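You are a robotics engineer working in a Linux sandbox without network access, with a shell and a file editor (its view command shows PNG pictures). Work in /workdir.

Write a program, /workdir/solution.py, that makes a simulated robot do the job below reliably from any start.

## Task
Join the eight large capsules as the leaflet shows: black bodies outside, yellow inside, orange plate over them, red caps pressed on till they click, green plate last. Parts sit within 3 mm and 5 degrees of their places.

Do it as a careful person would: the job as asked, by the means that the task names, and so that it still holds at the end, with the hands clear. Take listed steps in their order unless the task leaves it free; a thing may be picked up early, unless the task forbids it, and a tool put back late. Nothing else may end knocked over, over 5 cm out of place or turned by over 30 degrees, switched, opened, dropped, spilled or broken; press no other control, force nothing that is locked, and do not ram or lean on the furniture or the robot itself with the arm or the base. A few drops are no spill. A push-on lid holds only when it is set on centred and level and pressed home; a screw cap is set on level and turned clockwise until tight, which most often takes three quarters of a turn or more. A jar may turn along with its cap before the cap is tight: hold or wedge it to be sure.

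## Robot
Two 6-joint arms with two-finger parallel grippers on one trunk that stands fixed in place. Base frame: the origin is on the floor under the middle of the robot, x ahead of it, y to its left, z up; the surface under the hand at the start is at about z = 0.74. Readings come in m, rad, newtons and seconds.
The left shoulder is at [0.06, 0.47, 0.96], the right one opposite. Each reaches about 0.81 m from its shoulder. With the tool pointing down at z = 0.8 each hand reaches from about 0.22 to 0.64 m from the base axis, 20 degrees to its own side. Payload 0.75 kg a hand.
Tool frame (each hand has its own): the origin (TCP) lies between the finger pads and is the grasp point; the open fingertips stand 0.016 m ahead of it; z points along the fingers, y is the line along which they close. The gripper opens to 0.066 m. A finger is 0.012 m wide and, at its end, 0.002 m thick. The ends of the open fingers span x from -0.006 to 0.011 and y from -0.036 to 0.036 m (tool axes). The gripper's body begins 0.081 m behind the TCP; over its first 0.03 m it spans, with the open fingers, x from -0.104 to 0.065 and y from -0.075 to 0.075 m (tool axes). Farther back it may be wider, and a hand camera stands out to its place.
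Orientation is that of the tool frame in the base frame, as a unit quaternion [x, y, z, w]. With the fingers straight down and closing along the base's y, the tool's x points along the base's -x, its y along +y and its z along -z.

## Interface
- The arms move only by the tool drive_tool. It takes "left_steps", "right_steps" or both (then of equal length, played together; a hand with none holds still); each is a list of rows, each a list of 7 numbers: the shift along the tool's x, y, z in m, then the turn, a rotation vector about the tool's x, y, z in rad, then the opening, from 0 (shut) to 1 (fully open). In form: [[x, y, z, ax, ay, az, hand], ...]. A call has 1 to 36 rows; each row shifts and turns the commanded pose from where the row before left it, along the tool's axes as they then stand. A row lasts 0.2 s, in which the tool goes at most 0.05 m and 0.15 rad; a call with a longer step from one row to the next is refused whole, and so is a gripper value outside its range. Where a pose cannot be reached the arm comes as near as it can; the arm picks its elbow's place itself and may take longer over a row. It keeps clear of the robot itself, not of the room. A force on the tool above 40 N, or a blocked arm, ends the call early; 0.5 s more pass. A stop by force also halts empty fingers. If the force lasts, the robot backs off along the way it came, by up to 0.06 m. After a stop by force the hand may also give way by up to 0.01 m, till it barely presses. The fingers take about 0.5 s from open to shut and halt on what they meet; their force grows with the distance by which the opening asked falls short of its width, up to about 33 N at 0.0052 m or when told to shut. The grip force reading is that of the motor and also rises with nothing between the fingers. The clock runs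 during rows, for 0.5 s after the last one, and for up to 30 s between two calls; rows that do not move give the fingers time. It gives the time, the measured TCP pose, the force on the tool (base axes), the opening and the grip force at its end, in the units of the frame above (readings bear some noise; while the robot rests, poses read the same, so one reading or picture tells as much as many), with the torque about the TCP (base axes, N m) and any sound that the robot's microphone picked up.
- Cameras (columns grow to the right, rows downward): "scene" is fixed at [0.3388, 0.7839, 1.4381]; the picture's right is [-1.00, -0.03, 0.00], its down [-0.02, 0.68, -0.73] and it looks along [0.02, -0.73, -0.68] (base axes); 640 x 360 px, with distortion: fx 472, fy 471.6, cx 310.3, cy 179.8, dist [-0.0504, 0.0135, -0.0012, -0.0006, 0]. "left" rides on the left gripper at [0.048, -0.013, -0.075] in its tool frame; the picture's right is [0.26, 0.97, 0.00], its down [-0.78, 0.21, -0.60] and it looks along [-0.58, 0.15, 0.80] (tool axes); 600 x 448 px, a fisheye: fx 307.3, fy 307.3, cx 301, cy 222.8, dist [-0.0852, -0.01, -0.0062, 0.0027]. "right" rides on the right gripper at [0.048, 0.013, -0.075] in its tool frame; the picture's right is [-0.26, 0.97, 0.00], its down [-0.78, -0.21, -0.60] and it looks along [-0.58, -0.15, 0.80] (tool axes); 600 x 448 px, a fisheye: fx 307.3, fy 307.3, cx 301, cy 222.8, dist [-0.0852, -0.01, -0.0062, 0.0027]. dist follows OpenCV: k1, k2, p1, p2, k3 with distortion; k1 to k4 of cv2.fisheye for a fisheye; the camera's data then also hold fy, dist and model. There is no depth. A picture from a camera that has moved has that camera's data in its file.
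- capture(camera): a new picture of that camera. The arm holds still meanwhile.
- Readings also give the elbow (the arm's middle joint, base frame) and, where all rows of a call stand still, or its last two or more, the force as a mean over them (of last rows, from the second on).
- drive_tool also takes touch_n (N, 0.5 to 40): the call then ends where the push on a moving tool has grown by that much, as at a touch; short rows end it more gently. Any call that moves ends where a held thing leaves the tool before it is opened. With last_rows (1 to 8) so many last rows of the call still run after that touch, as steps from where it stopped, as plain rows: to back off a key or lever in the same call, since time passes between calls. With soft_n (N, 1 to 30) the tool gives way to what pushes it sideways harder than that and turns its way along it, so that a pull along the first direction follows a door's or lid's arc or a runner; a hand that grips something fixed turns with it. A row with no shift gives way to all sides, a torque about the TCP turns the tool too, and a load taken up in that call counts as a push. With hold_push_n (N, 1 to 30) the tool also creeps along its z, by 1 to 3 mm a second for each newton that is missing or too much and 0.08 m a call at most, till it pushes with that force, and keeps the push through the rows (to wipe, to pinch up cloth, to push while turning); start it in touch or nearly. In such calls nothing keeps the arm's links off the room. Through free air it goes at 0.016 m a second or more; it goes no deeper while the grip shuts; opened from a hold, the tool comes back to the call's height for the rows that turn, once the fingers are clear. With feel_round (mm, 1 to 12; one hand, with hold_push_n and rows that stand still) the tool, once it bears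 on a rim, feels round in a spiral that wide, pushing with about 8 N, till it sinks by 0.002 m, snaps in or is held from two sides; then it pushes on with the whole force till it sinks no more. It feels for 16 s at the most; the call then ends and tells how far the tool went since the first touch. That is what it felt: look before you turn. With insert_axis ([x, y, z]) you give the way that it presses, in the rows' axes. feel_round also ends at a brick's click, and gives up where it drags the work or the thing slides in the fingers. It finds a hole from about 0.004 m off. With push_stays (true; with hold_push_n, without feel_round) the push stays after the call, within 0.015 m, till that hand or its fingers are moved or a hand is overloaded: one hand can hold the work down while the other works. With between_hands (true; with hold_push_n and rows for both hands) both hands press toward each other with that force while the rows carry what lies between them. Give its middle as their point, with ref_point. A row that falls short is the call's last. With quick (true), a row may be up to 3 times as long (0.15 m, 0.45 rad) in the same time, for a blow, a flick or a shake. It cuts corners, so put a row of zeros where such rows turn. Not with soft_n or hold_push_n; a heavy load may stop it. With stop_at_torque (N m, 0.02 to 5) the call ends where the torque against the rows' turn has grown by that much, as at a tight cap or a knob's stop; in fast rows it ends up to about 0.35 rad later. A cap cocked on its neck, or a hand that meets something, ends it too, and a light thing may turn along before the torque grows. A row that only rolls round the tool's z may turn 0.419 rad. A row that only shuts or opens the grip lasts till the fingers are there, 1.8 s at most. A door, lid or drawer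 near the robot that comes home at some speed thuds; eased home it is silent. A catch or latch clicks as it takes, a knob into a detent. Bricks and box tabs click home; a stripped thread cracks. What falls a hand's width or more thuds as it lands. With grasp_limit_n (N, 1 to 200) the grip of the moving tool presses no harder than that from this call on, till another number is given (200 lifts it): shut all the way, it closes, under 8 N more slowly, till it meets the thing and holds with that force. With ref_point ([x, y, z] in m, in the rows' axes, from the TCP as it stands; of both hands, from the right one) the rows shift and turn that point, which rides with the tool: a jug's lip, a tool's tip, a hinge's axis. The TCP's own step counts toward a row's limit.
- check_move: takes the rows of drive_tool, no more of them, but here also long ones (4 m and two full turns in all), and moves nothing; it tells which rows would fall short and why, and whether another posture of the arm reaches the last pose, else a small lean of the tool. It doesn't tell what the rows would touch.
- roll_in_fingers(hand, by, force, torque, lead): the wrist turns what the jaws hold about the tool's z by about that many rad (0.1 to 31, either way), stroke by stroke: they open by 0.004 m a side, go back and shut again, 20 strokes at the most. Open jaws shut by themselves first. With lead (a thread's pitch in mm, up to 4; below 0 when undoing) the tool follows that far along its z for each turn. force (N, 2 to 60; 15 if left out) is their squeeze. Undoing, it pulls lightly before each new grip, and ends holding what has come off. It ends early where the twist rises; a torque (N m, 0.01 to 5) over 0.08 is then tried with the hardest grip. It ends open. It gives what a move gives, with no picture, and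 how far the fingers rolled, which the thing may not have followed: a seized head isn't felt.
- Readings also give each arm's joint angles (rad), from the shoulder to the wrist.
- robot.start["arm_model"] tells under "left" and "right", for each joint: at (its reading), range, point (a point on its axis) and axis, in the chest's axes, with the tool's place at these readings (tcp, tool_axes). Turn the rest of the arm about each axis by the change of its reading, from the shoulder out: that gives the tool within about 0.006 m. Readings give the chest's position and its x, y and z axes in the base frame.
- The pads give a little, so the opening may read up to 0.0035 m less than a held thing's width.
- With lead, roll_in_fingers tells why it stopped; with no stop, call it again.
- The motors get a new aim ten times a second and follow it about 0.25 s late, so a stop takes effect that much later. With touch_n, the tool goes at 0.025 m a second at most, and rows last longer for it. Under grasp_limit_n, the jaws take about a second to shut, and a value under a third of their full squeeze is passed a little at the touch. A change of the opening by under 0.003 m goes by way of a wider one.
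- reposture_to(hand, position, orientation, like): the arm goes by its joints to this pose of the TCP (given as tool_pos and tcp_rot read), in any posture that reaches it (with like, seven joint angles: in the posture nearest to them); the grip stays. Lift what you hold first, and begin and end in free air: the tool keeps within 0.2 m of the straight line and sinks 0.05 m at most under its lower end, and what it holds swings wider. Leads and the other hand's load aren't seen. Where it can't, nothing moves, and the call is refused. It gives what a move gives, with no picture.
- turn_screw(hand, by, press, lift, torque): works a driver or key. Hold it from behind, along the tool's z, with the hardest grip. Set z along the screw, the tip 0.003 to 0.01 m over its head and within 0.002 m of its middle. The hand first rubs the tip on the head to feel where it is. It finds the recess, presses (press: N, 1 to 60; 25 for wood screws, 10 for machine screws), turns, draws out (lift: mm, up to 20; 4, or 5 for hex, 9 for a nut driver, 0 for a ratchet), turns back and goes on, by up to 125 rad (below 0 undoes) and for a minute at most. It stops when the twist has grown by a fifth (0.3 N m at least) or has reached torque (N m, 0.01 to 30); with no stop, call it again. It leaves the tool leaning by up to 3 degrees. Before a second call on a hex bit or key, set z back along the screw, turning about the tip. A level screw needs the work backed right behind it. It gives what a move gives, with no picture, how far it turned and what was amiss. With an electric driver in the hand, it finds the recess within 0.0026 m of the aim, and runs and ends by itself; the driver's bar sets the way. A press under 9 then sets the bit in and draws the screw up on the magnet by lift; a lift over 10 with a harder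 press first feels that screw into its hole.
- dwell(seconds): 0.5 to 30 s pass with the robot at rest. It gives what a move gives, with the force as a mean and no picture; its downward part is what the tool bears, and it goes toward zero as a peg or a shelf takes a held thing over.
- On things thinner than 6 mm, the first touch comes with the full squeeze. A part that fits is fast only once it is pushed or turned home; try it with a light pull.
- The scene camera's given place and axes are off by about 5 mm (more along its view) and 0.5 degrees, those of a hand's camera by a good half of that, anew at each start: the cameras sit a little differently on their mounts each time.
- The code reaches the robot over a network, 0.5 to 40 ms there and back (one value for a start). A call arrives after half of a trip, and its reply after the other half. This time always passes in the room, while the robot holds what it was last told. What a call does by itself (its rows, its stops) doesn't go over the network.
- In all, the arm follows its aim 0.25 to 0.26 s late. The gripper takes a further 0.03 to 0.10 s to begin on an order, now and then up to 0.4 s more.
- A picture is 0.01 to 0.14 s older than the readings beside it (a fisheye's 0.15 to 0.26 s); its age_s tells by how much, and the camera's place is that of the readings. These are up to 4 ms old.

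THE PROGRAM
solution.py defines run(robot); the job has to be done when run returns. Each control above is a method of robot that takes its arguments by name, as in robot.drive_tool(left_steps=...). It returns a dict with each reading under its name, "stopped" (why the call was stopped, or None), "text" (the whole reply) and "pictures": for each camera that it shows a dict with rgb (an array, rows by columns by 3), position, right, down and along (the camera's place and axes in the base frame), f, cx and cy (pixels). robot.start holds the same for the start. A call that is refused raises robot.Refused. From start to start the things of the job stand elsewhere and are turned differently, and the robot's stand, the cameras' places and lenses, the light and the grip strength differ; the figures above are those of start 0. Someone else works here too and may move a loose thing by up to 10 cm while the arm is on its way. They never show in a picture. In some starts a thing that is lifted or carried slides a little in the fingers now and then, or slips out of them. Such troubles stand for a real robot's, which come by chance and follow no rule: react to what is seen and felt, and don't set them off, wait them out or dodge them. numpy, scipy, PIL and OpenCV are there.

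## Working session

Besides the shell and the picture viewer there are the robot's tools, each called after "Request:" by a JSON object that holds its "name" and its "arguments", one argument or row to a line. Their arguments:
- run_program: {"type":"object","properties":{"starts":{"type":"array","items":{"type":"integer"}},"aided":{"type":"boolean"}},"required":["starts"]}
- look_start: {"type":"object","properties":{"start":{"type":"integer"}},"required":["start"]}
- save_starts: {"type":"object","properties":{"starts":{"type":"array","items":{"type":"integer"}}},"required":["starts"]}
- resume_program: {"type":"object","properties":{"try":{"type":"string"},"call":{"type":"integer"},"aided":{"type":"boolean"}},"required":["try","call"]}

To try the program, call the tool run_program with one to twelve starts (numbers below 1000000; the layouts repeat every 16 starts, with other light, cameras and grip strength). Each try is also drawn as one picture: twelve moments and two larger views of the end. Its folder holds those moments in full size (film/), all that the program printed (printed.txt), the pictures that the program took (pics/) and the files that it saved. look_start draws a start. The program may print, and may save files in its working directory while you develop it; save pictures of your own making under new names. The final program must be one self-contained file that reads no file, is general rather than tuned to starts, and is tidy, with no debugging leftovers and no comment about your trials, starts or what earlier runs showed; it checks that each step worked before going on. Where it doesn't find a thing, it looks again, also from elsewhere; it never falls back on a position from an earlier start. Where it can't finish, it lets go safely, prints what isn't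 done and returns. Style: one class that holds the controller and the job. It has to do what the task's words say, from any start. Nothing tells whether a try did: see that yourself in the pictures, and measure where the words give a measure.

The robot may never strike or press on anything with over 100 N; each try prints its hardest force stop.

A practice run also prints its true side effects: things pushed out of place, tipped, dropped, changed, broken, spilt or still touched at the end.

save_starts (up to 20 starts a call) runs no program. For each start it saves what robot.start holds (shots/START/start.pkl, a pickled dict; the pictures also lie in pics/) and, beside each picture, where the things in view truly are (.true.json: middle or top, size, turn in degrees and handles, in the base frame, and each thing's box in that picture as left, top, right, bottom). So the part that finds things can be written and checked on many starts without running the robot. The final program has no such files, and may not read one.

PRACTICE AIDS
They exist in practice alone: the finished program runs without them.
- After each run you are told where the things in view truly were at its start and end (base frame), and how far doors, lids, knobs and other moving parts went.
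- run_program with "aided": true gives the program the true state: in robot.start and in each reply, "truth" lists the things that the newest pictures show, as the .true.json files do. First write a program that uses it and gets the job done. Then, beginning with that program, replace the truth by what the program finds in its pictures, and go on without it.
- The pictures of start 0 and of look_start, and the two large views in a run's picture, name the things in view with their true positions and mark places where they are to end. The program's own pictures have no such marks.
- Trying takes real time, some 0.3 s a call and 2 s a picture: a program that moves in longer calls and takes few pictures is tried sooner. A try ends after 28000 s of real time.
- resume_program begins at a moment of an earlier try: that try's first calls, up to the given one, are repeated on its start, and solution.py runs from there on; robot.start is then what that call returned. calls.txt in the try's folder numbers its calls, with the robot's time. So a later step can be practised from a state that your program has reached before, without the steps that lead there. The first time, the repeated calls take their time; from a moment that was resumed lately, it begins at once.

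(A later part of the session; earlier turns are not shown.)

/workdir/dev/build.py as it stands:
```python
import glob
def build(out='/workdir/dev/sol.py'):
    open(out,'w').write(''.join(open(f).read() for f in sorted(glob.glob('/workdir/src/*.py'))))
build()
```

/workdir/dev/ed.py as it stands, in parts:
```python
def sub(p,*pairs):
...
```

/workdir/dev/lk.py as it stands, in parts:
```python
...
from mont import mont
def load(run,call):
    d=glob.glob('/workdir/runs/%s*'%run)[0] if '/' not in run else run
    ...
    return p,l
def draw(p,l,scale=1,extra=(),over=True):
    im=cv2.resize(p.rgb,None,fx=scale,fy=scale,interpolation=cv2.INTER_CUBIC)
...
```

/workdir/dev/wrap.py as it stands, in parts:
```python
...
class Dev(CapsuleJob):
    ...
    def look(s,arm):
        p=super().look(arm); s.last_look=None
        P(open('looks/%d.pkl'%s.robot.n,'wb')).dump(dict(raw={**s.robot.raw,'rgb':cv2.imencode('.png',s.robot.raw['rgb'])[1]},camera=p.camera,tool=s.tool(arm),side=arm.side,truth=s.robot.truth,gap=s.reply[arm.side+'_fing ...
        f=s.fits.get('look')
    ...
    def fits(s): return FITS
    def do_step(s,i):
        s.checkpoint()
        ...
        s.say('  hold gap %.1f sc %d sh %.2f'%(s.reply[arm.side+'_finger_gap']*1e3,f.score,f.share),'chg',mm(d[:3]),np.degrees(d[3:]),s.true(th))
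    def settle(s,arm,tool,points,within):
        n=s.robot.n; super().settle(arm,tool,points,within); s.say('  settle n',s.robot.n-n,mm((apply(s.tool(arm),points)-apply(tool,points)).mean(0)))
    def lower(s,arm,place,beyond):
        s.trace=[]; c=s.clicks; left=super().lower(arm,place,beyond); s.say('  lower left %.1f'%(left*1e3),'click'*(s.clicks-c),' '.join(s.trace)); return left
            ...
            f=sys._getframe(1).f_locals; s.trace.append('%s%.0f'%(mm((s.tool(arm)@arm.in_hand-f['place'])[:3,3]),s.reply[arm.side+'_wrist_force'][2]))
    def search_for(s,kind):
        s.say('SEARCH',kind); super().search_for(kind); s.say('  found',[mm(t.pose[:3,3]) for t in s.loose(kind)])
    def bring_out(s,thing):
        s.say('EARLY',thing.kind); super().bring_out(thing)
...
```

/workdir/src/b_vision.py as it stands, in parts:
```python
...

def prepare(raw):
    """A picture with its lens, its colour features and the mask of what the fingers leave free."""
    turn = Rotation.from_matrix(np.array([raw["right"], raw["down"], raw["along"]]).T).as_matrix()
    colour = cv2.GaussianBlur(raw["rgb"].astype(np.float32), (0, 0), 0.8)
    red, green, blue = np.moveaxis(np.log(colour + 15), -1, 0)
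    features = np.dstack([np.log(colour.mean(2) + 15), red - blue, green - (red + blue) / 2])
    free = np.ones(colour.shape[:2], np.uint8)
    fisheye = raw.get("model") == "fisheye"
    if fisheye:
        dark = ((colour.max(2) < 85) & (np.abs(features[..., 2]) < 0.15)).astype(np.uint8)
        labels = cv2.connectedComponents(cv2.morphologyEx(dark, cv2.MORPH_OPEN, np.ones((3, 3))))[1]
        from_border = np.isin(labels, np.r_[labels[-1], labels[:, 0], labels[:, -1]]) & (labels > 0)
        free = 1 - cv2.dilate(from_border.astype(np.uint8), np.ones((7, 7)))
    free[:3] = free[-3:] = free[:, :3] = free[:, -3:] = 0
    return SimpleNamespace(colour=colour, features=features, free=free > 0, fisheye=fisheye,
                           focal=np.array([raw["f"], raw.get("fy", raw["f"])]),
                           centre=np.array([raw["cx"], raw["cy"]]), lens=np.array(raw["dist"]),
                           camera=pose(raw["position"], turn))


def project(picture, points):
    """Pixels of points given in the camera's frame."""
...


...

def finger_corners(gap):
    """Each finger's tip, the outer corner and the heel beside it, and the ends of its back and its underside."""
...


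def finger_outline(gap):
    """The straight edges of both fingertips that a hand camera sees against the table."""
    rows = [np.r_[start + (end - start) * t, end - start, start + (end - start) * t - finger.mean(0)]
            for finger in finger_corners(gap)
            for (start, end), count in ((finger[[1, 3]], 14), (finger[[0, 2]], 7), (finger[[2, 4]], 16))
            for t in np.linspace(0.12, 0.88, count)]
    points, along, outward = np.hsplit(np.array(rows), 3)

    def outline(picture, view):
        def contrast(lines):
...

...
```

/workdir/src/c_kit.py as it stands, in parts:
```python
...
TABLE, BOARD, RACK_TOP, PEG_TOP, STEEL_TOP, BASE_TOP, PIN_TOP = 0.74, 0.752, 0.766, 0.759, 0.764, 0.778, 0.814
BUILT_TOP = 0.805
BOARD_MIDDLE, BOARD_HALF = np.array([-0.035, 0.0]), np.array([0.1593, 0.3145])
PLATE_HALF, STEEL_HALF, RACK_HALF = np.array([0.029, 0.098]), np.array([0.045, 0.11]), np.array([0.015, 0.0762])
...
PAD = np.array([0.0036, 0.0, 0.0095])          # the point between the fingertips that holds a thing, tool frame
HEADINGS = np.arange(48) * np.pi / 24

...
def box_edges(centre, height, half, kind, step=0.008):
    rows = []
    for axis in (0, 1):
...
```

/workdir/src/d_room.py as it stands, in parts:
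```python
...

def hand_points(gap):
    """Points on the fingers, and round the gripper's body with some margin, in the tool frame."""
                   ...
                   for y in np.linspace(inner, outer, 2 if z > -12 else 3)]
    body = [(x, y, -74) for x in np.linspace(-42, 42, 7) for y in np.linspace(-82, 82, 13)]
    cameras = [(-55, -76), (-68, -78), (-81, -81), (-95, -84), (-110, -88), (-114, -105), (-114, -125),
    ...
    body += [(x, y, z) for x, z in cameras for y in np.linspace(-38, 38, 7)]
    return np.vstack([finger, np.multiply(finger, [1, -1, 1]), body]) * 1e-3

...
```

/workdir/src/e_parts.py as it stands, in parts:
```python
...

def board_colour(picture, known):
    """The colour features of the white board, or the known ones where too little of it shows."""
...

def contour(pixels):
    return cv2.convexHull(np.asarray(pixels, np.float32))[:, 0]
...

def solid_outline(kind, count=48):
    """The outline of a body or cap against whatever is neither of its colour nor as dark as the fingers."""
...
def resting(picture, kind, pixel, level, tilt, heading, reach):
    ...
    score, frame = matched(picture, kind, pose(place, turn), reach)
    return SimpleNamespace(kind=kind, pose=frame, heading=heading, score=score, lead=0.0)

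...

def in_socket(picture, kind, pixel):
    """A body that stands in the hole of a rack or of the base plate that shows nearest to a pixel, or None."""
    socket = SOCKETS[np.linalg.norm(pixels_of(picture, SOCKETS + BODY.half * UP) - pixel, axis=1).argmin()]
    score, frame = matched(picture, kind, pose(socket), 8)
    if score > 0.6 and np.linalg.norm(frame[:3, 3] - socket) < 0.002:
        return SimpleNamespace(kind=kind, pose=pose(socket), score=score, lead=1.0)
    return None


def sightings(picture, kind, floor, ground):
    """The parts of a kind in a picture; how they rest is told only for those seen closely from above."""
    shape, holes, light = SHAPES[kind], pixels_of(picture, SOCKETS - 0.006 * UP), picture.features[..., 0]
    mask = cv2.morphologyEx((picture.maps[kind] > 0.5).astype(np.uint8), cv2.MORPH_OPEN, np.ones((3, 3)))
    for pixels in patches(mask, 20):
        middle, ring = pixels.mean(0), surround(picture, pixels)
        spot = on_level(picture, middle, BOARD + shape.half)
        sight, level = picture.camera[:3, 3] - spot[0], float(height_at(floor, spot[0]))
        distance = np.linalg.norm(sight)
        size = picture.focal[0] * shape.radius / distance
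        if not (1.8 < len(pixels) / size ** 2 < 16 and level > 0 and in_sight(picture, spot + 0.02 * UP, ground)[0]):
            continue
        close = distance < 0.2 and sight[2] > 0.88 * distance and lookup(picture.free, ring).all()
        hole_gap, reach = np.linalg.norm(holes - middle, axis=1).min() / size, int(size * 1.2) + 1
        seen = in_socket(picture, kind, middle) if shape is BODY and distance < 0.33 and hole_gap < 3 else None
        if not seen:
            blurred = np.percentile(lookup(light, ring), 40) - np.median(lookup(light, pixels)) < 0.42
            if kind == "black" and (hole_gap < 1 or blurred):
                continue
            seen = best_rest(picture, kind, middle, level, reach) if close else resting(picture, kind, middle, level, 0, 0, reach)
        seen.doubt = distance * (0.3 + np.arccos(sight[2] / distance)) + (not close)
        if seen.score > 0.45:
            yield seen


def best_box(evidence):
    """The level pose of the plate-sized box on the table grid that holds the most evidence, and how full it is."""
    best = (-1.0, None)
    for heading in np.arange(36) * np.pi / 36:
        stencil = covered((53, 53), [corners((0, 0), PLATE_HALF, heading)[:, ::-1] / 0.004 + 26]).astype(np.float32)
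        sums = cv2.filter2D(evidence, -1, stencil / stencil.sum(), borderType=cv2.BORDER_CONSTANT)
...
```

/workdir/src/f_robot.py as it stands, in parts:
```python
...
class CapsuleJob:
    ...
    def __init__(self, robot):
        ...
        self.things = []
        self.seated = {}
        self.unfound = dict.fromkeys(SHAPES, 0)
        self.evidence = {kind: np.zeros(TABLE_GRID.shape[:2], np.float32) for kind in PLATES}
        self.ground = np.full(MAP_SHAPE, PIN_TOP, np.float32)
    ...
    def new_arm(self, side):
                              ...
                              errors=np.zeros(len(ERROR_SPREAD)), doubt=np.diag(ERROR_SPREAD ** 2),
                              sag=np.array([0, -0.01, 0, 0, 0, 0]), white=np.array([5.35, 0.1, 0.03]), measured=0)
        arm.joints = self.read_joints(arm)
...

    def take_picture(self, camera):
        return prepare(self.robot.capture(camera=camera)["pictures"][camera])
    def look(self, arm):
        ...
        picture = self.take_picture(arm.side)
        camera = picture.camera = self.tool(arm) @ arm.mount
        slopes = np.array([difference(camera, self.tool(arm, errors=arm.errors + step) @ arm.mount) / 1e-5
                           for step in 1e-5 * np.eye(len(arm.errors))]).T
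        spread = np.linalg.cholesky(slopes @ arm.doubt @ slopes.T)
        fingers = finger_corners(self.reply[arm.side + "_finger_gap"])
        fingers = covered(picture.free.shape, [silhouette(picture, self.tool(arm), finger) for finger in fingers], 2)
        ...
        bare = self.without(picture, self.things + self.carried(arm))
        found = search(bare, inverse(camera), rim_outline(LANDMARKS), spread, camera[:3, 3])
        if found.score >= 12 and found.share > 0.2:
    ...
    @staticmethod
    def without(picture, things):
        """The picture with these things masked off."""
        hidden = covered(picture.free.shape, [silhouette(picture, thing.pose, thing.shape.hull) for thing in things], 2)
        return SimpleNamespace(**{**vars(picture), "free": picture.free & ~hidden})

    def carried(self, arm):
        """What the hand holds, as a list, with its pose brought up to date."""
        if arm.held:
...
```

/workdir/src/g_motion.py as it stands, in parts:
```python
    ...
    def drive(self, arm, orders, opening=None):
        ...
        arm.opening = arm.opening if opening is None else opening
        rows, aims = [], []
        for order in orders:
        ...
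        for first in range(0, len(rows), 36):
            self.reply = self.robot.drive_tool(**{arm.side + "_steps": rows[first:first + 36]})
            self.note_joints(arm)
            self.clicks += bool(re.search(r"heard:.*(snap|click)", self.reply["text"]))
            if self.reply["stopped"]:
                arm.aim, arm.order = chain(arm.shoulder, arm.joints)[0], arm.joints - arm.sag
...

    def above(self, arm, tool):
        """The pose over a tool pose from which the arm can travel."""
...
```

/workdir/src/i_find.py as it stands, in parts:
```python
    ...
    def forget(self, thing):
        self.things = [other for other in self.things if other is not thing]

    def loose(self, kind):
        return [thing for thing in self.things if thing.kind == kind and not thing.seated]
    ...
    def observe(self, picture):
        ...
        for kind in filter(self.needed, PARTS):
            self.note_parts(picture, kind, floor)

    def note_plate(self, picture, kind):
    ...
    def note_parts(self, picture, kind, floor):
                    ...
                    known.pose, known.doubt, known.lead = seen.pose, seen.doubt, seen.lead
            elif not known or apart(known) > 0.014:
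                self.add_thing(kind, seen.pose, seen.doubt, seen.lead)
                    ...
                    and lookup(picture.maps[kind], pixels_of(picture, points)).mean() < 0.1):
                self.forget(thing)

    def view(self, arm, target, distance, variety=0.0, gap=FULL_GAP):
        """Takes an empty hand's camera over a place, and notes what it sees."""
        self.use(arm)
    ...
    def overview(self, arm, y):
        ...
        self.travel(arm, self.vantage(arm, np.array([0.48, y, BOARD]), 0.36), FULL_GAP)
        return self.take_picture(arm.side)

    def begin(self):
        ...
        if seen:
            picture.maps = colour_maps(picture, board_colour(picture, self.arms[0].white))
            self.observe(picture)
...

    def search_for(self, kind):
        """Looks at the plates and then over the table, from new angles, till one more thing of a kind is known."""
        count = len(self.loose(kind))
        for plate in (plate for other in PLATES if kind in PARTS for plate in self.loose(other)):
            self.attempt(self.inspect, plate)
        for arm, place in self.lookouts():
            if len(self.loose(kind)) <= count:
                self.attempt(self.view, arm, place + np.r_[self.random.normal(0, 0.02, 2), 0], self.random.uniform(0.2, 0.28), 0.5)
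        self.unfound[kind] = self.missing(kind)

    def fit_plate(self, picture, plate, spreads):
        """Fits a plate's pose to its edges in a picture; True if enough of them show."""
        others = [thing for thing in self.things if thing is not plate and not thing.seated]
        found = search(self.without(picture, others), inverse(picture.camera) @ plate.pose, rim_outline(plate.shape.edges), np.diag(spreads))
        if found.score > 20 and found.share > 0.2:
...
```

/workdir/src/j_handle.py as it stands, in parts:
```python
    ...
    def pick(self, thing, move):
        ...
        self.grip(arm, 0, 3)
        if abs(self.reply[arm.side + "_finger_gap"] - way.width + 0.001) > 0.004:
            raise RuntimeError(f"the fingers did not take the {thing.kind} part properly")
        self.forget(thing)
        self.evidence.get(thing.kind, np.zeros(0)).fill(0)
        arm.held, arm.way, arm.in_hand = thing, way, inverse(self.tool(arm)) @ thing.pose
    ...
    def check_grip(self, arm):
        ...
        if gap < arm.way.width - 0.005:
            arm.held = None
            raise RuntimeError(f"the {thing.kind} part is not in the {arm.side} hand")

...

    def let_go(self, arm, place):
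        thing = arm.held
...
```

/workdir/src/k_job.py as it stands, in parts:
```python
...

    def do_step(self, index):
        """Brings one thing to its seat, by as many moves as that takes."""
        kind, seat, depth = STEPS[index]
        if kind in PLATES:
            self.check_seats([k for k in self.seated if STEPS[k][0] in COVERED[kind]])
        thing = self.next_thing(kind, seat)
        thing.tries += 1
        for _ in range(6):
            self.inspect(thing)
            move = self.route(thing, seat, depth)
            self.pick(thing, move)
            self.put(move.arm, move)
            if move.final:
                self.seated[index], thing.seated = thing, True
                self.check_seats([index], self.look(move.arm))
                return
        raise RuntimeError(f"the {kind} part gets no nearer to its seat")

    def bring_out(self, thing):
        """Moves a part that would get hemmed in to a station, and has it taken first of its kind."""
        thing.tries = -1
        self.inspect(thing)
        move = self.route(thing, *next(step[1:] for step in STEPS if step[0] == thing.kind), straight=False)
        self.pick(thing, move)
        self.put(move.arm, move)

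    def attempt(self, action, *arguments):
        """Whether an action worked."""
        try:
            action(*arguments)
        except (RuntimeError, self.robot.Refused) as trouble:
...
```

```bash
cd /workdir/dev; cat > p1.py <<'E'
from ed import sub
sub('src/b_vision.py',
('def prepare(raw):','def project('),'''def prepare(raw):
    """A picture with its lens, its colour features and the mask of the pixels that can show the table."""
    turn = Rotation.from_matrix(np.array([raw["right"], raw["down"], raw["along"]]).T).as_matrix()
    colour = cv2.GaussianBlur(raw["rgb"].astype(np.float32), (0, 0), 0.8)
    red, green, blue = np.moveaxis(np.log(colour + 15), -1, 0)
    features = np.dstack([np.log(colour.mean(2) + 15), red - blue, green - (red + blue) / 2])
    free, fisheye = np.zeros(colour.shape[:2], bool), raw.get("model") == "fisheye"
    free[3:-3, 3:-3] = True
    if fisheye:
        down, right = (np.indices(free.shape) - [[[raw["cy"]]], [[raw["cx"]]]]) / raw["f"]
        free &= (np.hypot(right, down) < 0.94) & (down < 0.6)
    return SimpleNamespace(colour=colour, features=features, free=free, fisheye=fisheye,
                           focal=np.array([raw["f"], raw.get("fy", raw["f"])]),
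                           centre=np.array([raw["cx"], raw["cy"]]), lens=np.array(raw["dist"]),
                           camera=pose(raw["position"], turn))


''',
('def finger_corners(gap):','    points, along, outward = np.hsplit'),'''def finger_outline(gap):
    """The straight edges of both fingertips that a hand camera sees against the table."""
    corners = np.array([[8.48, 0, 15.12], [8.48, 2.36, 15.12], [-1.21, 0, 15.14], [14.64, 15.09, -15], [-21.1, 5.49, -40]])
    corners = corners / 1e3 + [0, gap / 2, 0]
    rows = [np.r_[start + (end - start) * t, end - start, start + (end - start) * t - finger.mean(0)]
            for finger in (corners, corners * [1, -1, 1])
            for (start, end), count in ((finger[[1, 3]], 14), (finger[[0, 2]], 7), (finger[[2, 4]], 16))
            for t in np.linspace(0.12, 0.88, count)]
''')
sub('src/c_kit.py','BUILT_TOP = 0.805\n','BUILT_TOP, TABLE_EDGE = 0.805, -0.24\n')
sub('src/d_room.py',
('def hand_points(gap):','    body = [(x, y, -74)'),'''def finger_slices(gap):
    """Points round the finger on the tool's +y side, for each of several cuts from its tip to its root."""
    sections = np.array([[15.5, -1.5, 8.8, 0, 2.6], [-15, -12.5, 15, 2, 15.5], [-40, -22, 22, 4, 30], [-55, -30, 30, 4, 44]])
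    slices = []
    for z in (15.5, 12, 8, 4, 0, -5, -10, -15, -22, -30, -38, -46, -55, -68):
        back, front, inner, outer = (np.interp(-z, -sections[:, 0], column) for column in sections[:, 1:].T)
        slices.append(np.array([(x, y + gap * 500, z) for x in np.linspace(back, front, 3 if z > -12 else 5)
                                for y in np.linspace(inner, outer, 2 if z > -12 else 3)]) / 1e3)
    return slices


def hand_points(gap):
    """Points on the fingers, and round the gripper's body with some margin, in the tool frame."""
    finger = np.vstack(finger_slices(gap))
''',
'    return np.vstack([finger, np.multiply(finger, [1, -1, 1]), body]) * 1e-3','    return np.vstack([finger, finger * [1, -1, 1], np.array(body) / 1e3])')
sub('src/e_parts.py',
('def board_colour(','def contour('),'''def board_colour(picture):
    """The colour features of the white board's brighter half, in a list that is empty if too little of it shows."""
    seen = BOARD_SPOTS[in_view(picture, BOARD_SPOTS)]
    if len(seen) < 60:
        return []
    features = lookup(picture.features, pixels_of(picture, seen))
    return [np.median(features[features[:, 0] >= np.median(features[:, 0])], 0)]


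def add_colour_maps(picture, whites):
    """Notes how much each pixel looks like each kind of thing, and masks off what is dark beyond the table."""
    white = np.median(whites or [(5.35, 0.1, 0.03)], 0).astype(np.float32)
    light, warmth, green = np.moveaxis(picture.features - white, -1, 0)
    red_green, green_blue = warmth / 2 - green, warmth / 2 + green
    tests = {"red": [ramp(-green, 0.2, 0.2)],
             "yellow": [ramp(green_blue, 0.54, 0.2), ramp(-red_green, -0.56, 0.12), ramp(red_green, 0.05, 0.1)],
             "black": [ramp(-light, 0.8, 0.4), ramp(-np.abs(red_green - 0.03), -0.22, 0.1),
                       ramp(-np.abs(green_blue - 0.03), -0.25, 0.1)],
             "orange": [ramp(red_green, 0.45, 0.2), ramp(green, -0.1, 0.1), ramp(green_blue, 0.3, 0.2)],
             "green": [ramp(green, 0.16, 0.12), ramp(-red_green, 0.15, 0.1)]}
    tests["hollow"] = tests["red"] + [ramp(white[0] + white[2] - np.log(picture.colour[..., 1] + 15), 1.8, 0.3)]
    picture.maps = {kind: np.minimum.reduce(maps) for kind, maps in tests.items()}
    picture.unhidden, dark = picture.free.copy(), np.nonzero(picture.free & (picture.maps["black"] > 0))
    if len(dark[0]):
        picture.free[dark] = on_level(picture, np.c_[dark[::-1]], TABLE)[:, 0] > TABLE_EDGE + 0.002


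''',
'def solid_outline(','''def without(picture, things):
    """The picture with these things masked off."""
    hidden = covered(picture.free.shape, [silhouette(picture, thing.pose, thing.shape.hull) for thing in things], 2)
    return SimpleNamespace(**{**vars(picture), "free": picture.free & ~hidden})


def solid_outline(''',
('def in_socket(','def best_box('),'''def in_socket(picture, kind, pixel):
    """A body that stands in the hole of a rack or of the base plate that shows nearest to a pixel, or None.

    From straight above, an empty hole looks just like a black body; such a sighting is not sure.
    """
    socket = SOCKETS[np.linalg.norm(pixels_of(picture, SOCKETS + BODY.half * UP) - pixel, axis=1).argmin()]
    score, frame = matched(picture, kind, pose(socket), 8)
    if score > 0.6 and np.linalg.norm(frame[:3, 3] - socket) < 0.002:
        sure = kind != "black" or unit(picture.camera[:3, 3] - socket)[2] < 0.97
        return SimpleNamespace(kind=kind, pose=pose(socket), score=score, lead=1.0, sure=sure)
    return None


def sightings(picture, kind, floor, ground):
    """The parts of a kind in a picture; how they rest is told only for those seen closely from above."""
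    shape, holes, light = SHAPES[kind], pixels_of(picture, SOCKETS - 0.006 * UP), picture.features[..., 0]
    mask = cv2.morphologyEx((picture.free & (picture.maps[kind] > 0.5)).astype(np.uint8), cv2.MORPH_OPEN, np.ones((3, 3)))
    for pixels in patches(mask, 20):
        middle, ring = pixels.mean(0), surround(picture, pixels)
        spot = on_level(picture, middle, BOARD + shape.half)
        sight, level = picture.camera[:3, 3] - spot[0], float(height_at(floor, spot[0]))
        distance = np.linalg.norm(sight)
        size = picture.focal[0] * shape.radius / distance
        if not (1.8 < len(pixels) / size ** 2 < 16 and level > 0 and in_sight(picture, spot + 0.02 * UP, ground)[0]):
            continue
        close = distance < 0.2 and sight[2] > 0.88 * distance and lookup(picture.unhidden, ring).all()
        hole_gap, reach = np.linalg.norm(holes - middle, axis=1).min() / size, int(size * 1.2) + 1
        seen = in_socket(picture, kind, middle) if shape is BODY and distance < 0.33 and hole_gap < 3 else None
        if not seen:
            blurred = np.percentile(lookup(light, ring), 40) - np.median(lookup(light, pixels)) < 0.42
            if kind == "black" and (hole_gap < 1 or blurred):
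                continue
            seen = best_rest(picture, kind, middle, level, reach) if close else resting(picture, kind, middle, level, 0, 0, reach)
        seen.doubt = distance * (0.3 + np.arccos(sight[2] / distance)) + (not close)
        if seen.score > 0.45:
            yield seen


''',
'heading=heading, score=score, lead=0.0)','heading=heading, score=score, lead=0.0, sure=True)')
sub('src/f_robot.py',
'white=np.array([5.35, 0.1, 0.03]), measured=0)','whites=[], measured=0)',
('    def take_picture(self, camera):','        camera = picture.camera = self.tool'),'''    def hear(self, reply):
        self.clicks += bool(re.search(r"heard:.*(snap|click)", reply["text"]))
        return reply

    def take_picture(self, camera):
        return prepare(self.hear(self.robot.capture(camera=camera))["pictures"][camera])

    def hand_picture(self, arm):
        """A picture of the hand's camera with the fingers masked off."""
        picture, slices = self.take_picture(arm.side), finger_slices(self.reply[arm.side + "_finger_gap"])
        pieces = [np.vstack(pair) * [1, side, 1] for pair in zip(slices, slices[1:]) for side in (1, -1)]
        picture.free &= ~covered(picture.free.shape, [contour(project(picture, apply(inverse(arm.mount), piece))) for piece in pieces], 2)
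        return picture

    def look(self, arm):
        """A picture of the hand's camera, whose true pose is measured on the fixture's edges."""
        picture = self.hand_picture(arm)
''',
('        fingers = finger_corners(','        found = search(bare'),'''        bare = without(picture, self.things + self.carried(arm))
''',
('        picture.camera = self.tool(arm) @ arm.mount\n        arm.white','    def carried('),'''        picture.camera = bare.camera = self.tool(arm) @ arm.mount
        if picture.camera[2, 3] > BOARD + 0.2:
            arm.whites += board_colour(bare)
        add_colour_maps(picture, arm.whites)
        return picture

''')
sub('src/g_motion.py',
'''            self.reply = self.robot.drive_tool(**{arm.side + "_steps": rows[first:first + 36]})
''','''            self.reply = self.hear(self.robot.drive_tool(**{arm.side + "_steps": rows[first:first + 36]}))
''',
'''            self.clicks += bool(re.search(r"heard:.*(snap|click)", self.reply["text"]))
''','',
'rows, aims = [], []','rows = []')
sub('src/i_find.py',
'        return self.take_picture(arm.side)\n','        return self.hand_picture(arm)\n',
'picture.maps = colour_maps(picture, board_colour(picture, self.arms[0].white))','add_colour_maps(picture, board_colour(picture))',
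'self.without(picture, others)','without(picture, others)',
'''            self.note_parts(picture, kind, floor)
''','''            plates = [plate for other in PLATES for plate in self.loose(other) if kind == "black"]
            self.note_parts(without(picture, plates), kind, floor)
''',
'elif not known or apart(known) > 0.014:','elif seen.sure and (not known or apart(known) > 0.014):')
sub('dev/wrap.py','white=arm.white,','white=np.median(arm.whites or [(5.35,.1,.03)],0),')
E
python p1.py; cat > lk_new.txt <<'E'
def load(run,call,white=None):
    d=glob.glob('/workdir/runs/%s*'%run)[0] if '/' not in run else run
    l=U(open(f'{d}/looks/{call}.pkl','rb')).load(); raw=dict(l['raw']); raw['rgb']=cv2.imdecode(raw['rgb'],1)
    p=prepare(raw); p.camera=l['camera']; p.rgb=raw['rgb']; slices=finger_slices(l['gap'])
    p.free&=~covered(p.free.shape,[silhouette(p,l['tool'],np.vstack(pair)*[1,side,1]) for pair in zip(slices,slices[1:]) for side in (1,-1)],2)
    add_colour_maps(p,[l['white'] if white is None else white[l['side']]])
    if l['held']: l['held'].pose=l['tool']@l['in_hand']
    return p,l
def calls(d): return sorted(int(os.path.basename(f)[:-4]) for f in glob.glob(d+'/looks/*.pkl'))
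def whites(d):
    W={'left':[],'right':[]}
    for c in calls(d)[:14]:
        p,l=load(d,c); W[l['side']]+=board_colour(p)
    return {k:np.median(v,0) for k,v in W.items()}
E
python - <<'E'
from ed import sub
sub('dev/lk.py',('def load(','def draw('),open('lk_new.txt').read())
E
cat > e13.py <<'E'
from lk import *
import collections
np.set_printoptions(precision=2)
floor=floor_levels(); ground=fixture_heights()
for run in sys.argv[1].split(','):
    d=glob.glob('/workdir/runs/%s*'%run)[0]; W=whites(d); print(run,W); C=collections.Counter(); bad=[]
    known={}
    for c in calls(d):
        l=U(open(f'{d}/looks/{c}.pkl','rb')).load()
        if l['caller']!='view' or sum(t.kind=='black' and t.seated for t in l['things'])==4: continue
        p,l=load(d,c,W)
        T=[t for t in l['truth'] or [] if KIND.get(t['name'])=='black']
        for t in T: known[t['name'],tuple(np.round(t['centre'],2))]=t
        plates=[t for t in l['things'] if t.kind in PLATES and not t.seated]
        S=list(sightings(without(p,plates),'black',floor,ground))
        for s in S:
            e=min([np.linalg.norm((t['centre']-l['O']-s.pose[:3,3])[:2]) for t in known.values()] or [1])
            if e>0.015:
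                if s.sure: bad.append('F%d%s%.2f'%(c,mm(s.pose[:2,3]),s.score))
            else: C['ok']+=1
        for t in T:
            cc=t['centre']-l['O']; v=p.camera[:3,3]-cc
            if np.linalg.norm(v)<0.32 and unit(v)[2]>0.8 and in_view(p,BODY.hull*1.5+cc).all() and cc[2]<0.775:
                m=[s for s in S if np.linalg.norm((cc-s.pose[:3,3])[:2])<0.015]
                if not m: bad.append('M%d%s'%(c,mm(cc[:2])))
                elif t['tilt']>60 and m[0].doubt<1: bad.append('L%d%s t%d sc%.2f ld%.2f'%(c,mm(cc-m[0].pose[:3,3]),np.degrees(tilt_of(m[0].pose)),m[0].score,m[0].lead))
    print(C,bad)
E
python e13.py 022_start5,022_start12,022_start13
```

```text
022_start5 {'left': array([5.36, 0.03, 0.03], dtype=float32), 'right': array([5.34, 0.05, 0.02], dtype=float32)}
Counter({'ok': 162}) []
022_start12 {'left': array([5.29, 0.25, 0.03], dtype=float32), 'right': array([5.49, 0.25, 0.04], dtype=float32)}
Counter({'ok': 26}) []
022_start13 {'left': array([ 5.35, -0.07,  0.05], dtype=float32), 'right': array([5.32, 0.01, 0.02], dtype=float32)}
Counter({'ok': 95}) ['F34(-214.8,171.5)0.45', 'F40(3.5,190.3)0.62', 'L308(-0.0,0.8,0.1) t90 sc1.93 ld0.07', 'L310(-0.5,0.6,0.1) t90 sc2.14 ld0.07', 'L312(-0.3,0.8,0.1) t90 sc2.07 ld0.07', 'L314(0.2,0.8,0.1) t90 sc1.84 ld0.07', 'L325(0.6,1.0,0.1) t90 sc1.86 ld0.07', 'L327(-0.5,-1.3,0.1) t90 sc2.03 ld0.07', 'L329(0.5,1.1,0.1) t90 sc1.99 ld0.06', 'L332(0.9,-0.0,0.1) t90 sc1.45 ld0.06', 'L495(-0.5,0.8,0.1) t90 sc2.19 ld0.06', 'L497(-0.6,0.5,0.1) t90 sc2.22 ld0.06', 'L499(-0.4,0.6,0.1) t90 sc2.12 ld0.06', 'L501(0.7,0.1,0.1) t90 sc1.40 ld0.06', 'L504(-0.0,1.2,0.1) t90 sc1.57 ld0.06', 'L506(0.3,0.8,0.1) t90 sc1.63 ld0.07', 'L508(0.3,0.6,0.1) t90 sc2.13 ld0.06', 'L510(0.0,0.7,0.1) t90 sc1.72 ld0.07', 'L519(-0.2,-0.1,0.1)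 t90 sc2.28 ld0.08', 'L521(0.2,0.9,0.1) t90 sc2.11 ld0.10', 'L528(0.6,0.3,0.1) t90 sc2.02 ld0.07', 'F531(-215.4,142.8)0.92', 'L535(0.4,0.5,0.1) t90 sc2.04 ld0.07', 'L542(0.7,0.9,0.1) t90 sc2.01 ld0.08', 'F545(-215.5,142.8)0.85', 'L549(0.8,0.0,0.1) t90 sc1.91 ld0.07', 'F552(-215.3,141.7)0.83', 'L556(0.6,-0.2,0.1) t90 sc1.99 ld0.08', 'L563(0.7,0.3,0.1) t90 sc1.85 ld0.07', 'L570(0.7,0.6,0.1) t90 sc1.99 ld0.08', 'L577(0.9,-1.1,0.1) t90 sc1.93 ld0.07', 'L584(0.5,0.7,0.1) t90 sc2.01 ld0.08', 'F587(-214.9,143.0)0.94', 'L591(0.5,0.6,0.1) t90 sc1.96 ld0.08', 'F594(-214.6,143.4)0.80', 'L598(0.6,0.6,0.1) t90 sc1.94 ld0.07', 'L605(0.5,0.5,0.1) t90 sc1.91 ld0.07', 'F608(-215.4,143.0)0.97', 'L612(0.5,0.7,0.1) t90 sc1.94 ld0.08', 'F615(-214.8,142.8)0.94', 'L619(0.4,0.7,0.1) t90 sc2.01 ld0.08', 'L626(0.2,0.6,0.1) t90 sc2.06 ld0.08', 'L628(0.2,1.1,0.1) t90 sc1.97 ld0.08', 'L630(0.1,0.9,0.1) t90 sc2.03 ld0.08', 'L632(0.3,0.8,0.1) t90 sc1.96 ld0.07', 'L639(-0.3,1.1,0.1) t90 sc2.38 ld0.06', 'L641(0.5,1.0,0.1) t90 sc1.62 ld0.07', 'L643(0.4,0.9,0.1) t90 sc1.97 ld0.08', 'L645(0.2,0.9,0.1) t90 sc1.87 ld0.08', 'L652(0.5,0.4,0.1) t90 sc1.99 ld0.08', 'L659(0.5,0.8,0.1) t90 sc1.89 ld0.08', 'F662(-214.6,143.2)0.73', 'L666(0.6,0.7,0.1) t90 sc1.80 ld0.07', 'F669(-214.3,143.3)0.77', 'L673(0.4,0.8,0.1) t90 sc1.97 ld0.08', 'F676(-215.3,142.6)0.76', 'L680(0.0,0.9,0.1) t90 sc2.19 ld0.09', 'L687(0.3,0.9,0.1) t90 sc1.94 ld0.07', 'L694(0.8,-0.4,0.1) t90 sc1.94 ld0.06']
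```

```bash
cd /workdir/dev; cat > e14.py <<'E'
from lk import *
floor=floor_levels(); ground=fixture_heights()
d=glob.glob('/workdir/runs/022_start13')[0]; W=whites(d); out=[]; ims=[]
for c in (308,310,312,314,325,327,329,332,495,501,504,519):
    p,l=load(d,c,W)
    for s in sightings(p,'black',floor,ground):
        if s.pose[0,3]<-0.2:
            out.append('%d'%np.degrees(np.arctan2(s.pose[1,2],s.pose[0,2]))); s.shape=BODY
            l['things']=[]; im=draw(p,l,3,[s]); u,v=(pixels_of(p,s.pose[:3,3])*3).astype(int); im=cv2.copyMakeBorder(im,150,150,150,150,0); ims.append(im[v:v+300,u:u+300])
print(out); cv2.imwrite('/workdir/v/a.png',np.vstack([np.hstack(ims[i:i+4]) for i in (0,4)])[...,::-1])
E
python e14.py
```

```text
['-175', '-176', '-175', '-175', '-175', '-176', '-175', '-175', '-176', '-175', '-176', '-175']
```

View /workdir/v/a.png

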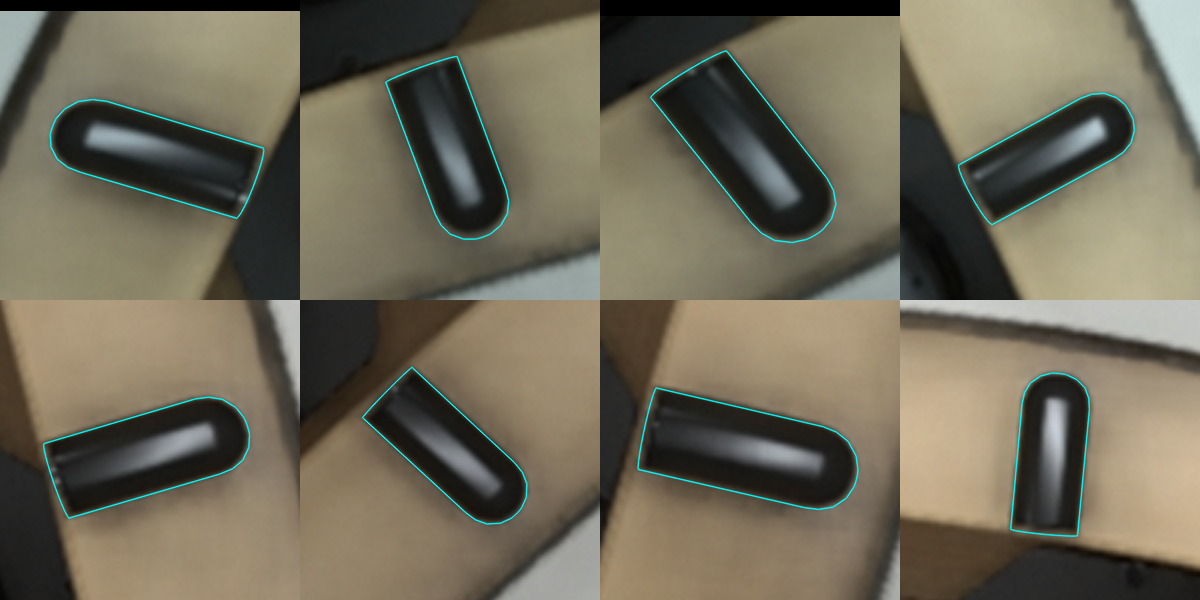

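```bash
cd /workdir/dev; cat > p2.py <<'E'
from ed import sub
sub('src/c_kit.py','''HEADINGS = np''','''TIP = np.array([0.0036, 0.0, 0.0151])
HEADINGS = np''')
sub('src/f_robot.py','''        self.seated = {}
''','''        self.seated = {}
        self.last_place = np.zeros(3)
''')
sub('src/g_motion.py',
('    def settle(','    def above('),'''    def settle(self, arm, tool, points, within, axis=UP):
        """Corrects the tool's pose till these points of it lie near the lines, along an axis, on which they should be."""
        for slack in np.linspace(1, 2, 9):
            miss = apply(self.tool(arm), points) - apply(tool, points)
            aside = np.linalg.norm(miss - miss[:, 2:] * axis / axis[2], axis=1).max()
            if aside < within * slack and np.abs(miss[:, 2]).max() < 0.002 * slack and np.linalg.norm(difference(self.tool(arm), tool)[3:]) < 0.02 * slack:
                return
            self.line(arm, tool)

    def swung(self, arm, joints, rise):
        """The joint angles after the shoulder alone has raised the tool by that much."""
        return joints + np.eye(6)[1] * rise / jacobian(arm.shoulder, joints)[2, 1]

''')
sub('src/i_find.py',
'''        self.things = [other for other in self.things if other is not thing]
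''','''        self.things = [other for other in self.things if other is not thing]
        self.last_place = thing.pose[:3, 3]
''',
('    def search_for(','    def fit_plate('),'''    def search_for(self, kind):
        """Looks where a thing was last, then over the table and at the plates, till one more thing of a kind is known."""
        count, last = len(self.loose(kind)), np.r_[self.last_place[:2], BOARD]
        for arm, place in [(self.nearest_arm(last), last)] + self.lookouts():
            if len(self.loose(kind)) <= count:
                self.attempt(self.view, arm, place + np.r_[self.random.normal(0, 0.02, 2), 0], self.random.uniform(0.2, 0.28), 0.5)
        for plate in [plate for other in PLATES if kind in PARTS for plate in self.loose(other)]:
            if len(self.loose(kind)) <= count:
                self.attempt(self.inspect, plate)
        self.unfound[kind] = self.missing(kind)

''')
sub('src/j_handle.py',
'''        if abs(self.reply[arm.side + "_finger_gap"] - way.width + 0.001) > 0.004:
            raise RuntimeError(f"the fingers did not take the {thing.kind} part properly")
        self.forget(thing)
''','''        self.forget(thing)
        if abs(self.reply[arm.side + "_finger_gap"] - way.width + 0.001) > 0.004:
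            raise RuntimeError(f"the fingers did not take the {thing.kind} part properly")
''',
'''            arm.held = None
            raise''','''            arm.held, self.last_place = None, self.tool(arm)[:3, 3]
            raise''',
('    def lower(','    def let_go('),'''    def enter(self, arm, rim, guided):
        """Lines the held thing up over a rim, and takes it past that by the shoulder alone, which cannot stray sideways."""
        def over_rim():
            return self.tool(arm, self.swung(arm, self.joints_for(arm, rim @ inverse(arm.in_hand)), 0.006))

        self.measure_hold(arm)
        self.line(arm, over_rim())
        self.measure_hold(arm)
        self.settle(arm, over_rim(), apply(arm.in_hand, arm.held.shape.tips), 0.0005 if guided else 0.002, jacobian(arm.shoulder, arm.joints)[:3, 1])
        if guided:
            self.follow(arm, [self.swung(arm, arm.joints, rim[2, 3] - 0.003 - self.carried(arm)[0].pose[2, 3])], learn=0, ease=False)

    def lower(self, arm, place, beyond):
        """Lowers the held thing to its place, or that far beyond, till it clicks or bears on something.

        Gives the height that is left.
        """
        def height():
            return self.carried(arm)[0].pose[2, 3] - place[2, 3]

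        clicks, aim = self.clicks, height()
        while aim > -beyond and self.clicks == clicks:
            aim = max(aim - (0.004 if aim > 0.004 else 0.002), -beyond)
            self.line(arm, shifted(place, aim * UP) @ inverse(arm.in_hand), stride=0.004, learn=0, ease=False)
            self.check_grip(arm)
            push = self.reply[arm.side + "_wrist_force"][2]
            if push > (20 if aim < 0 else 7) or height() - max(aim, 0) > 0.007:
                break
        return height()

    def insert(self, arm, place, depth, clicks):
        """Tries to bring the held thing home, easing off where it binds, till there have been so many clicks in all."""
        self.enter(arm, shifted(place, (depth - 0.001) * UP), depth > 0)
        for _ in range(3):
            left = self.lower(arm, place, 0.008 * (self.clicks < clicks))
            if left < 0.004 and self.clicks >= clicks:
                return True
            entered = left < depth - 0.004
            self.line(arm, shifted(self.tool(arm), (0.004 if entered else 0.007) * UP))
            if not entered:
                return False
        if arm.held.kind in PLATES:
            return True
        self.line(arm, shifted(place, (depth + 0.005) * UP) @ inverse(arm.in_hand))
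        return False

    def put(self, arm, move):
        """Sets the held thing down at the best of the move's places and lets go; a cap on its seat has to click."""
        self.measure_hold(arm)
        thing = arm.held
        costs = self.pose_costs(arm, move.places @ inverse(arm.in_hand), self.margins(), arm.way.release) + move.extras
        if not np.isfinite(costs.min()):
            raise RuntimeError(f"the {thing.kind} part sits badly in the hand")
        place, clicks = move.places[costs.argmin()], self.clicks + (move.final and thing.shape is CAP)
        self.travel(arm, self.above(arm, place @ inverse(arm.in_hand)))
        if not any(self.insert(arm, shifted(place, np.r_[nudge, 0]), move.depth, clicks) for nudge in NUDGES):
            raise RuntimeError(f"the {thing.kind} part does not go into its place")
        self.let_go(arm, place)

    def press_down(self, plate):
        """Presses with shut fingertips on the higher end of a plate that is stuck on the pins."""
        spot = max(apply(plate.pose, [(0, y, plate.shape.half) for y in (-0.036, 0.036)]), key=lambda point: point[2])
        turns = hand_turn(HEADINGS[:, None], np.linspace(-0.6, 0.4, 6)).reshape(-1, 3, 3)
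        tools, margins = pose(spot + 0.006 * UP - turns @ TIP, turns), self.margins(plate)
        costs = np.array([self.pose_costs(arm, tools, margins, 0) + 0.5 * (arm.side != self.working) for arm in self.arms])
        arm, tool = self.arms[costs.min(1).argmin()], tools[costs.min(0).argmin()]
        self.use(arm)
        self.travel(arm, self.above(arm, tool), 0)
        self.look(arm)
        self.line(arm, tool)
        self.settle(arm, tool, TIP[None], 0.002)
        for depth in np.arange(0.004, 0.017, 0.002):
            self.line(arm, shifted(tool, -depth * UP), learn=0, ease=False)
            if self.reply[arm.side + "_wrist_force"][2] > 12:
                break
        self.rise(arm)

''')
sub('src/k_job.py',
('    def do_step(','    def bring_out('),'''    def do_step(self, index):
        """Brings one thing to its seat, by as many moves as that takes."""
        kind, seat, depth = STEPS[index]
        if kind in PLATES and not self.loose(kind):
            self.search_for(kind)
        if kind in PLATES and all(abs(plate.pose[0, 3]) > 0.06 or abs(plate.pose[1, 3]) > 0.17 for plate in self.loose(kind)):
            self.check_seats([k for k in self.seated if STEPS[k][0] in COVERED[kind]])
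        thing = self.next_thing(kind, seat)
        thing.tries += 1
        for _ in range(6):
            self.inspect(thing)
            move = self.route(thing, seat, depth)
            self.pick(thing, move)
            self.put(move.arm, move)
            if move.final:
                return self.finish_step(index, thing, self.look(move.arm))
        raise RuntimeError(f"the {kind} part gets no nearer to its seat")

    def finish_step(self, index, thing, picture):
        """Makes sure that a thing is in its seat; a plate that has stuck on its way there is pressed down."""
        self.seated[index], thing.seated = thing, True
        for _ in range(4 * (thing.kind in PLATES)):
            if not self.unseated([index], picture):
                return
            picture = None
            if np.linalg.norm(thing.pose[:2, 3]) > 0.005 or not self.attempt(self.press_down, thing):
                break
        self.check_seats([index], picture)

''')
sub('dev/wrap.py',
('    def settle(s','    def lower('),'''    def settle(s,arm,tool,points,within,axis=UP):
        n=s.robot.n; super().settle(arm,tool,points,within,axis); s.say('  settle n',s.robot.n-n,mm((apply(s.tool(arm),points)-apply(tool,points)).mean(0)))
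    def enter(s,arm,rim,guided):
        super().enter(arm,rim,guided); s.say('  entered',mm((s.tool(arm)@arm.in_hand-rim)[:3,3]),'%.0f'%s.reply[arm.side+'_wrist_force'][2])
    def press_down(s,plate):
        s.say('  PRESS',mm(plate.pose[:3,3]),'tilt %.1f'%np.degrees(tilt_of(plate.pose))); super().press_down(plate)
''')
E
python p2.py; python build.py; cat > /workdir/solution.py <<'E'
import sys; sys.path.insert(0,'/workdir/dev')
import wrap
from wrap import *
def run(robot):
    job=Dev(robot); job.last_place=np.zeros(3)
    for arm in job.arms: arm.whites=[{'left':np.array([5.29,.25,.03]),'right':np.array([5.49,.25,.04])}[arm.side]]
    try:
        for k in range(6):
            if k%2:
                def insert(arm,place,depth,clicks):
                    job.enter(arm,shifted(place,(depth-0.001)*UP),True); job.lower(arm,shifted(place,0.019*UP),0); return True
                job.insert=insert
            elif k: del job.insert
            job.checkpoint=lambda: None
            job.say('TRIAL',k)
            if not job.attempt(job.do_step,17): job.recover()
            if 17 in job.seated: job.seated.pop(17).seated=False
    except Exception: traceback.print_exc(file=LOG); raise
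E
ls /workdir/runs/022_start12 | grep "state_8"
```

```text
state_822_t1292.80.pkl
state_895_t1409.00.pkl
```

Request:
{"name": "resume_program", "arguments": {
  "try": "022_start12",
  "call": 822,
  "aided": true
}}

```text
start 12: the program ran to its end; ended at 1950 s after 331 calls; force stops 0; side effects: none; picture: runs/023_start12/film.png
truly, at the start (base frame, m): large charcoal capsule body middle [0.346, 0.355, 0.769], turned 46.0 degrees; large turmeric capsule body middle [0.451, 0.073, 0.769], turned -105.0 degrees; large turmeric capsule body middle [0.608, 0.235, 0.769], turned 158.0 degrees; large charcoal capsule body middle [0.44, -0.07, 0.769], turned 12.0 degrees; large charcoal capsule body middle [0.334, 0.391, 0.757], turned 33.0 degrees; large turmeric capsule body middle [0.373, -0.061, 0.769], turned -159.0 degrees; large turmeric capsule body middle [0.454, 0.253, 0.769], turned -26.0 degrees; large charcoal capsule body middle [0.455, 0.135, 0.769], turned 4.0 degrees; large middle plate middle [0.395, 0.06, 0.767], turned -90.0 degrees; large capping plate middle [0.622, 0.023, 0.758], turned 92.0 degrees; large red cap middle [0.302, -0.179, 0.75], turned -36.0 degrees; large red cap middle [0.297, 0.178, 0.75], turned 67.0 degrees; large red cap middle [0.453, 0.104, 0.762], turned -89.0 degrees; large red cap middle [0.655, -0.226, 0.75], turned -157.0 degrees; large red cap middle [0.549, -0.125, 0.762], turned 15.0 degrees; large red cap middle [0.347, -0.239, 0.762], turned -23.0 degrees
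truly, at the end (base frame, m): large middle plate middle [0.52, 0.06, 0.781], turned -90.0 degrees; large capping plate middle [0.52, 0.061, 0.79], turned 90.0 degrees; large red cap middle [0.506, 0.006, 0.795], turned 165.0 degrees; large red cap middle [0.535, 0.078, 0.795], turned -45.0 degrees; large red cap middle [0.535, 0.006, 0.795], turned -141.0 degrees; large red cap middle [0.535, 0.114, 0.795], turned -45.0 degrees; large red cap middle [0.534, 0.042, 0.795], turned -61.0 degrees; large red cap middle [0.506, 0.042, 0.795], turned 159.0 degrees; large red cap middle [0.507, 0.114, 0.795], turned 83.0 degrees; large red cap middle [0.506, 0.078, 0.795], turned 163.0 degrees; large body plate middle [0.52, 0.06, 0.783], turned -90.0 degrees; pale work board middle [0.485, 0.06, 0.753], turned -90.0 degrees; leaflet middle [0.816, 0.11, 0.873], turned -83.0 degrees; green t-shirt middle [0.471, 0.8, 0.77], its own corners (two of the hem, then the upper outer ends) [[0.37, 0.816, 0.746], [0.514, 0.882, 0.753], [0.512, 0.855, 0.745], [0.391, 0.759, 0.745]], the middle of its top edge [0.505, 0.781, 0.754], 22% lying open
```

```bash
cd /workdir
grep -v "inspect\|route\|confirm\|hold gap" runs/023_start12/dev.log | cut -c1-250
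```

```text
 822  1293 TRIAL 0
 822  1293 STEP 17 green
 824  1295   is_seated False sc 0.07 true-est(29.0,-1.0,0.5) tilt 0/0
 830  1306    look sc 13 sh 0.35 step (0.3,0.0,-0.1)
 834  1311   settle n 3 (-0.1,-0.4,-1.9)
 836  1313    look sc 3 sh 0.16 step (0.0,-0.0,-0.1)
 837  1314   settle n 1 (0.0,0.4,0.5)
 841  1318    look sc 4 sh 0.15 step (0.2,-0.0,0.1)
 847  1328   settle n 2 (-0.1,1.5,-0.6)
 847  1328   entered (1.4,-0.5,6.6) -1
 849  1331   lower left 1.2  (-0.2,0.3,2.1)2 (0.9,-0.3,1.2)3
 857  1354    look sc 0 sh 0.01 step (-0.1,-0.0,0.0)
 864  1363   settle n 6 (-1.0,0.4,-0.3)
 866  1364    look sc 0 sh 0.00 step (-0.0,-0.0,0.0)
 867  1366   settle n 1 (0.2,0.5,0.6)
 875  1375    look sc 3 sh 0.06 step (-0.0,0.0,0.0)
 879  1381   settle n 4 (-0.4,-0.3,-1.6)
 880  1382   entered (0.4,-0.6,2.2) 2
 887  1391   lower left 13.8  (1.4,-0.9,29.9)2 (1.2,-1.0,27.3)2 (0.7,-0.7,23.0)3 (0.7,-0.8,18.6)3 (0.7,-1.0,14.4)3 (0.8,-1.3,14.0)5 (0.7,-1.4,13.8)10
 893  1399   lower left 4.5  (0.2,-0.5,13.7)2 (0.2,-1.5,14.1)2 (0.3,-0.5,8.1)2 (0.4,-1.0,5.3)2 (-0.2,-1.7,4.5)1
 897  1404   lower left 4.2  (0.7,-0.1,5.9)2 (0.6,-1.2,3.9)3 (0.4,-1.4,4.2)2
 902  1410   is_seated True sc 55 sh 0.37 true-est(1.0,-1.0,-0.5) tilt 0/0
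 902  1410   seated true-est(1.0,-1.0,-0.5) tilt 0/0
 902  1410 TRIAL 1
 902  1410 STEP 17 green
 909  1420   settle n 2 (-0.2,0.9,-0.8)
 913  1424   settle n 2 (-0.2,0.5,-1.8)
 922  1434   settle n 1 (0.0,-0.2,0.2)
 923  1435   entered (-0.2,0.0,-1.4) 2
 926  1439   lower left 1.9  (-0.5,-0.2,4.8)3 (0.2,-0.4,2.7)2 (0.1,-0.4,1.9)2
 930  1442   is_seated True sc 54 sh 0.37 true-est(0.0,0.0,-0.5) tilt 0/0
 930  1442   seated true-est(0.0,0.0,-0.5) tilt 0/0
 930  1442 TRIAL 2
 930  1442 STEP 17 green
 935  1449   settle n 0 (-0.9,-0.1,1.2)
 937  1450    look sc 1 sh 0.03 step (-0.0,-0.0,0.0)
 937  1450   settle n 0 (0.2,-0.1,-0.7)
 941  1455    look sc 14 sh 0.21 step (0.1,0.0,-0.2)
 945  1459    look sc 4 sh 0.06 step (-0.0,0.0,0.0)
 950  1466   settle n 5 (0.1,-0.4,2.0)
 951  1467   entered (-1.2,0.3,-1.4) 2
 959  1478   lower left 2.8  (0.1,-0.9,25.8)3 (0.3,-1.1,23.1)3 (-0.0,-0.6,18.7)2 (0.4,-1.2,15.9)3 (0.2,-0.9,10.9)3 (0.3,-1.5,6.8)2 (0.1,-1.1,4.4)2 (0.0,-0.9,2.8)3
 963  1481   is_seated True sc 55 sh 0.38 true-est(0.0,0.0,-0.5) tilt 0/0
 963  1481   seated true-est(0.0,0.0,-0.5) tilt 0/0
 963  1481 TRIAL 3
 963  1481 STEP 17 green
 963  1481 SEARCH green
 980  1523    look sc 10 sh 0.15 step (-0.3,0.0,-0.0)
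 996  1565   found ['(0.3,-0.1,790.6)']
1005  1586   settle n 3 (0.6,-0.5,1.1)
1009  1590   settle n 2 (-0.6,-0.1,0.4)
1026  1610   settle n 9 (2.1,-1.2,2.3)
1027  1611   entered (0.9,-0.5,-2.8) 2
1030  1614   lower left 0.6  (0.0,-0.6,4.2)2 (-0.4,-0.2,2.0)3 (-0.3,-0.0,0.6)2
1034  1618    look sc 3 sh 0.04 step (-0.1,0.0,-0.1)
1034  1618   is_seated True sc 57 sh 0.39 true-est(0.0,1.0,-0.5) tilt 0/0
1034  1618   seated true-est(0.0,1.0,-0.5) tilt 0/0
1034  1618 TRIAL 4
1034  1618 STEP 17 green
1034  1618 SEARCH green
1067  1707   found ['(-0.1,0.7,788.5)']
1075  1731   settle n 1 (-0.3,-0.0,-1.1)
1077  1732   settle n 0 (-0.7,0.5,-1.4)
   #1080 ['stopped in row 7 (left hand): the held thing left the tool; the commanded pose is now the measured one']
1080  1737 SETBACK do_step the left arm was stopped: stopped in row 7 (left hand): the held thing left the tool; the commanded pose is now the measured one
1080  1737 SETBACK check_grip the green part is not in the left hand
1082  1740 TRIAL 5
1082  1740 STEP 17 green
1082  1740 SEARCH green
1110  1829    look sc 8 sh 0.64 step (0.0,-0.0,0.0)
1118  1860   found []
1121  1873 SEARCH green
1152  1948   found []
1152  1948 SETBACK do_step no loose green part is in sight
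```

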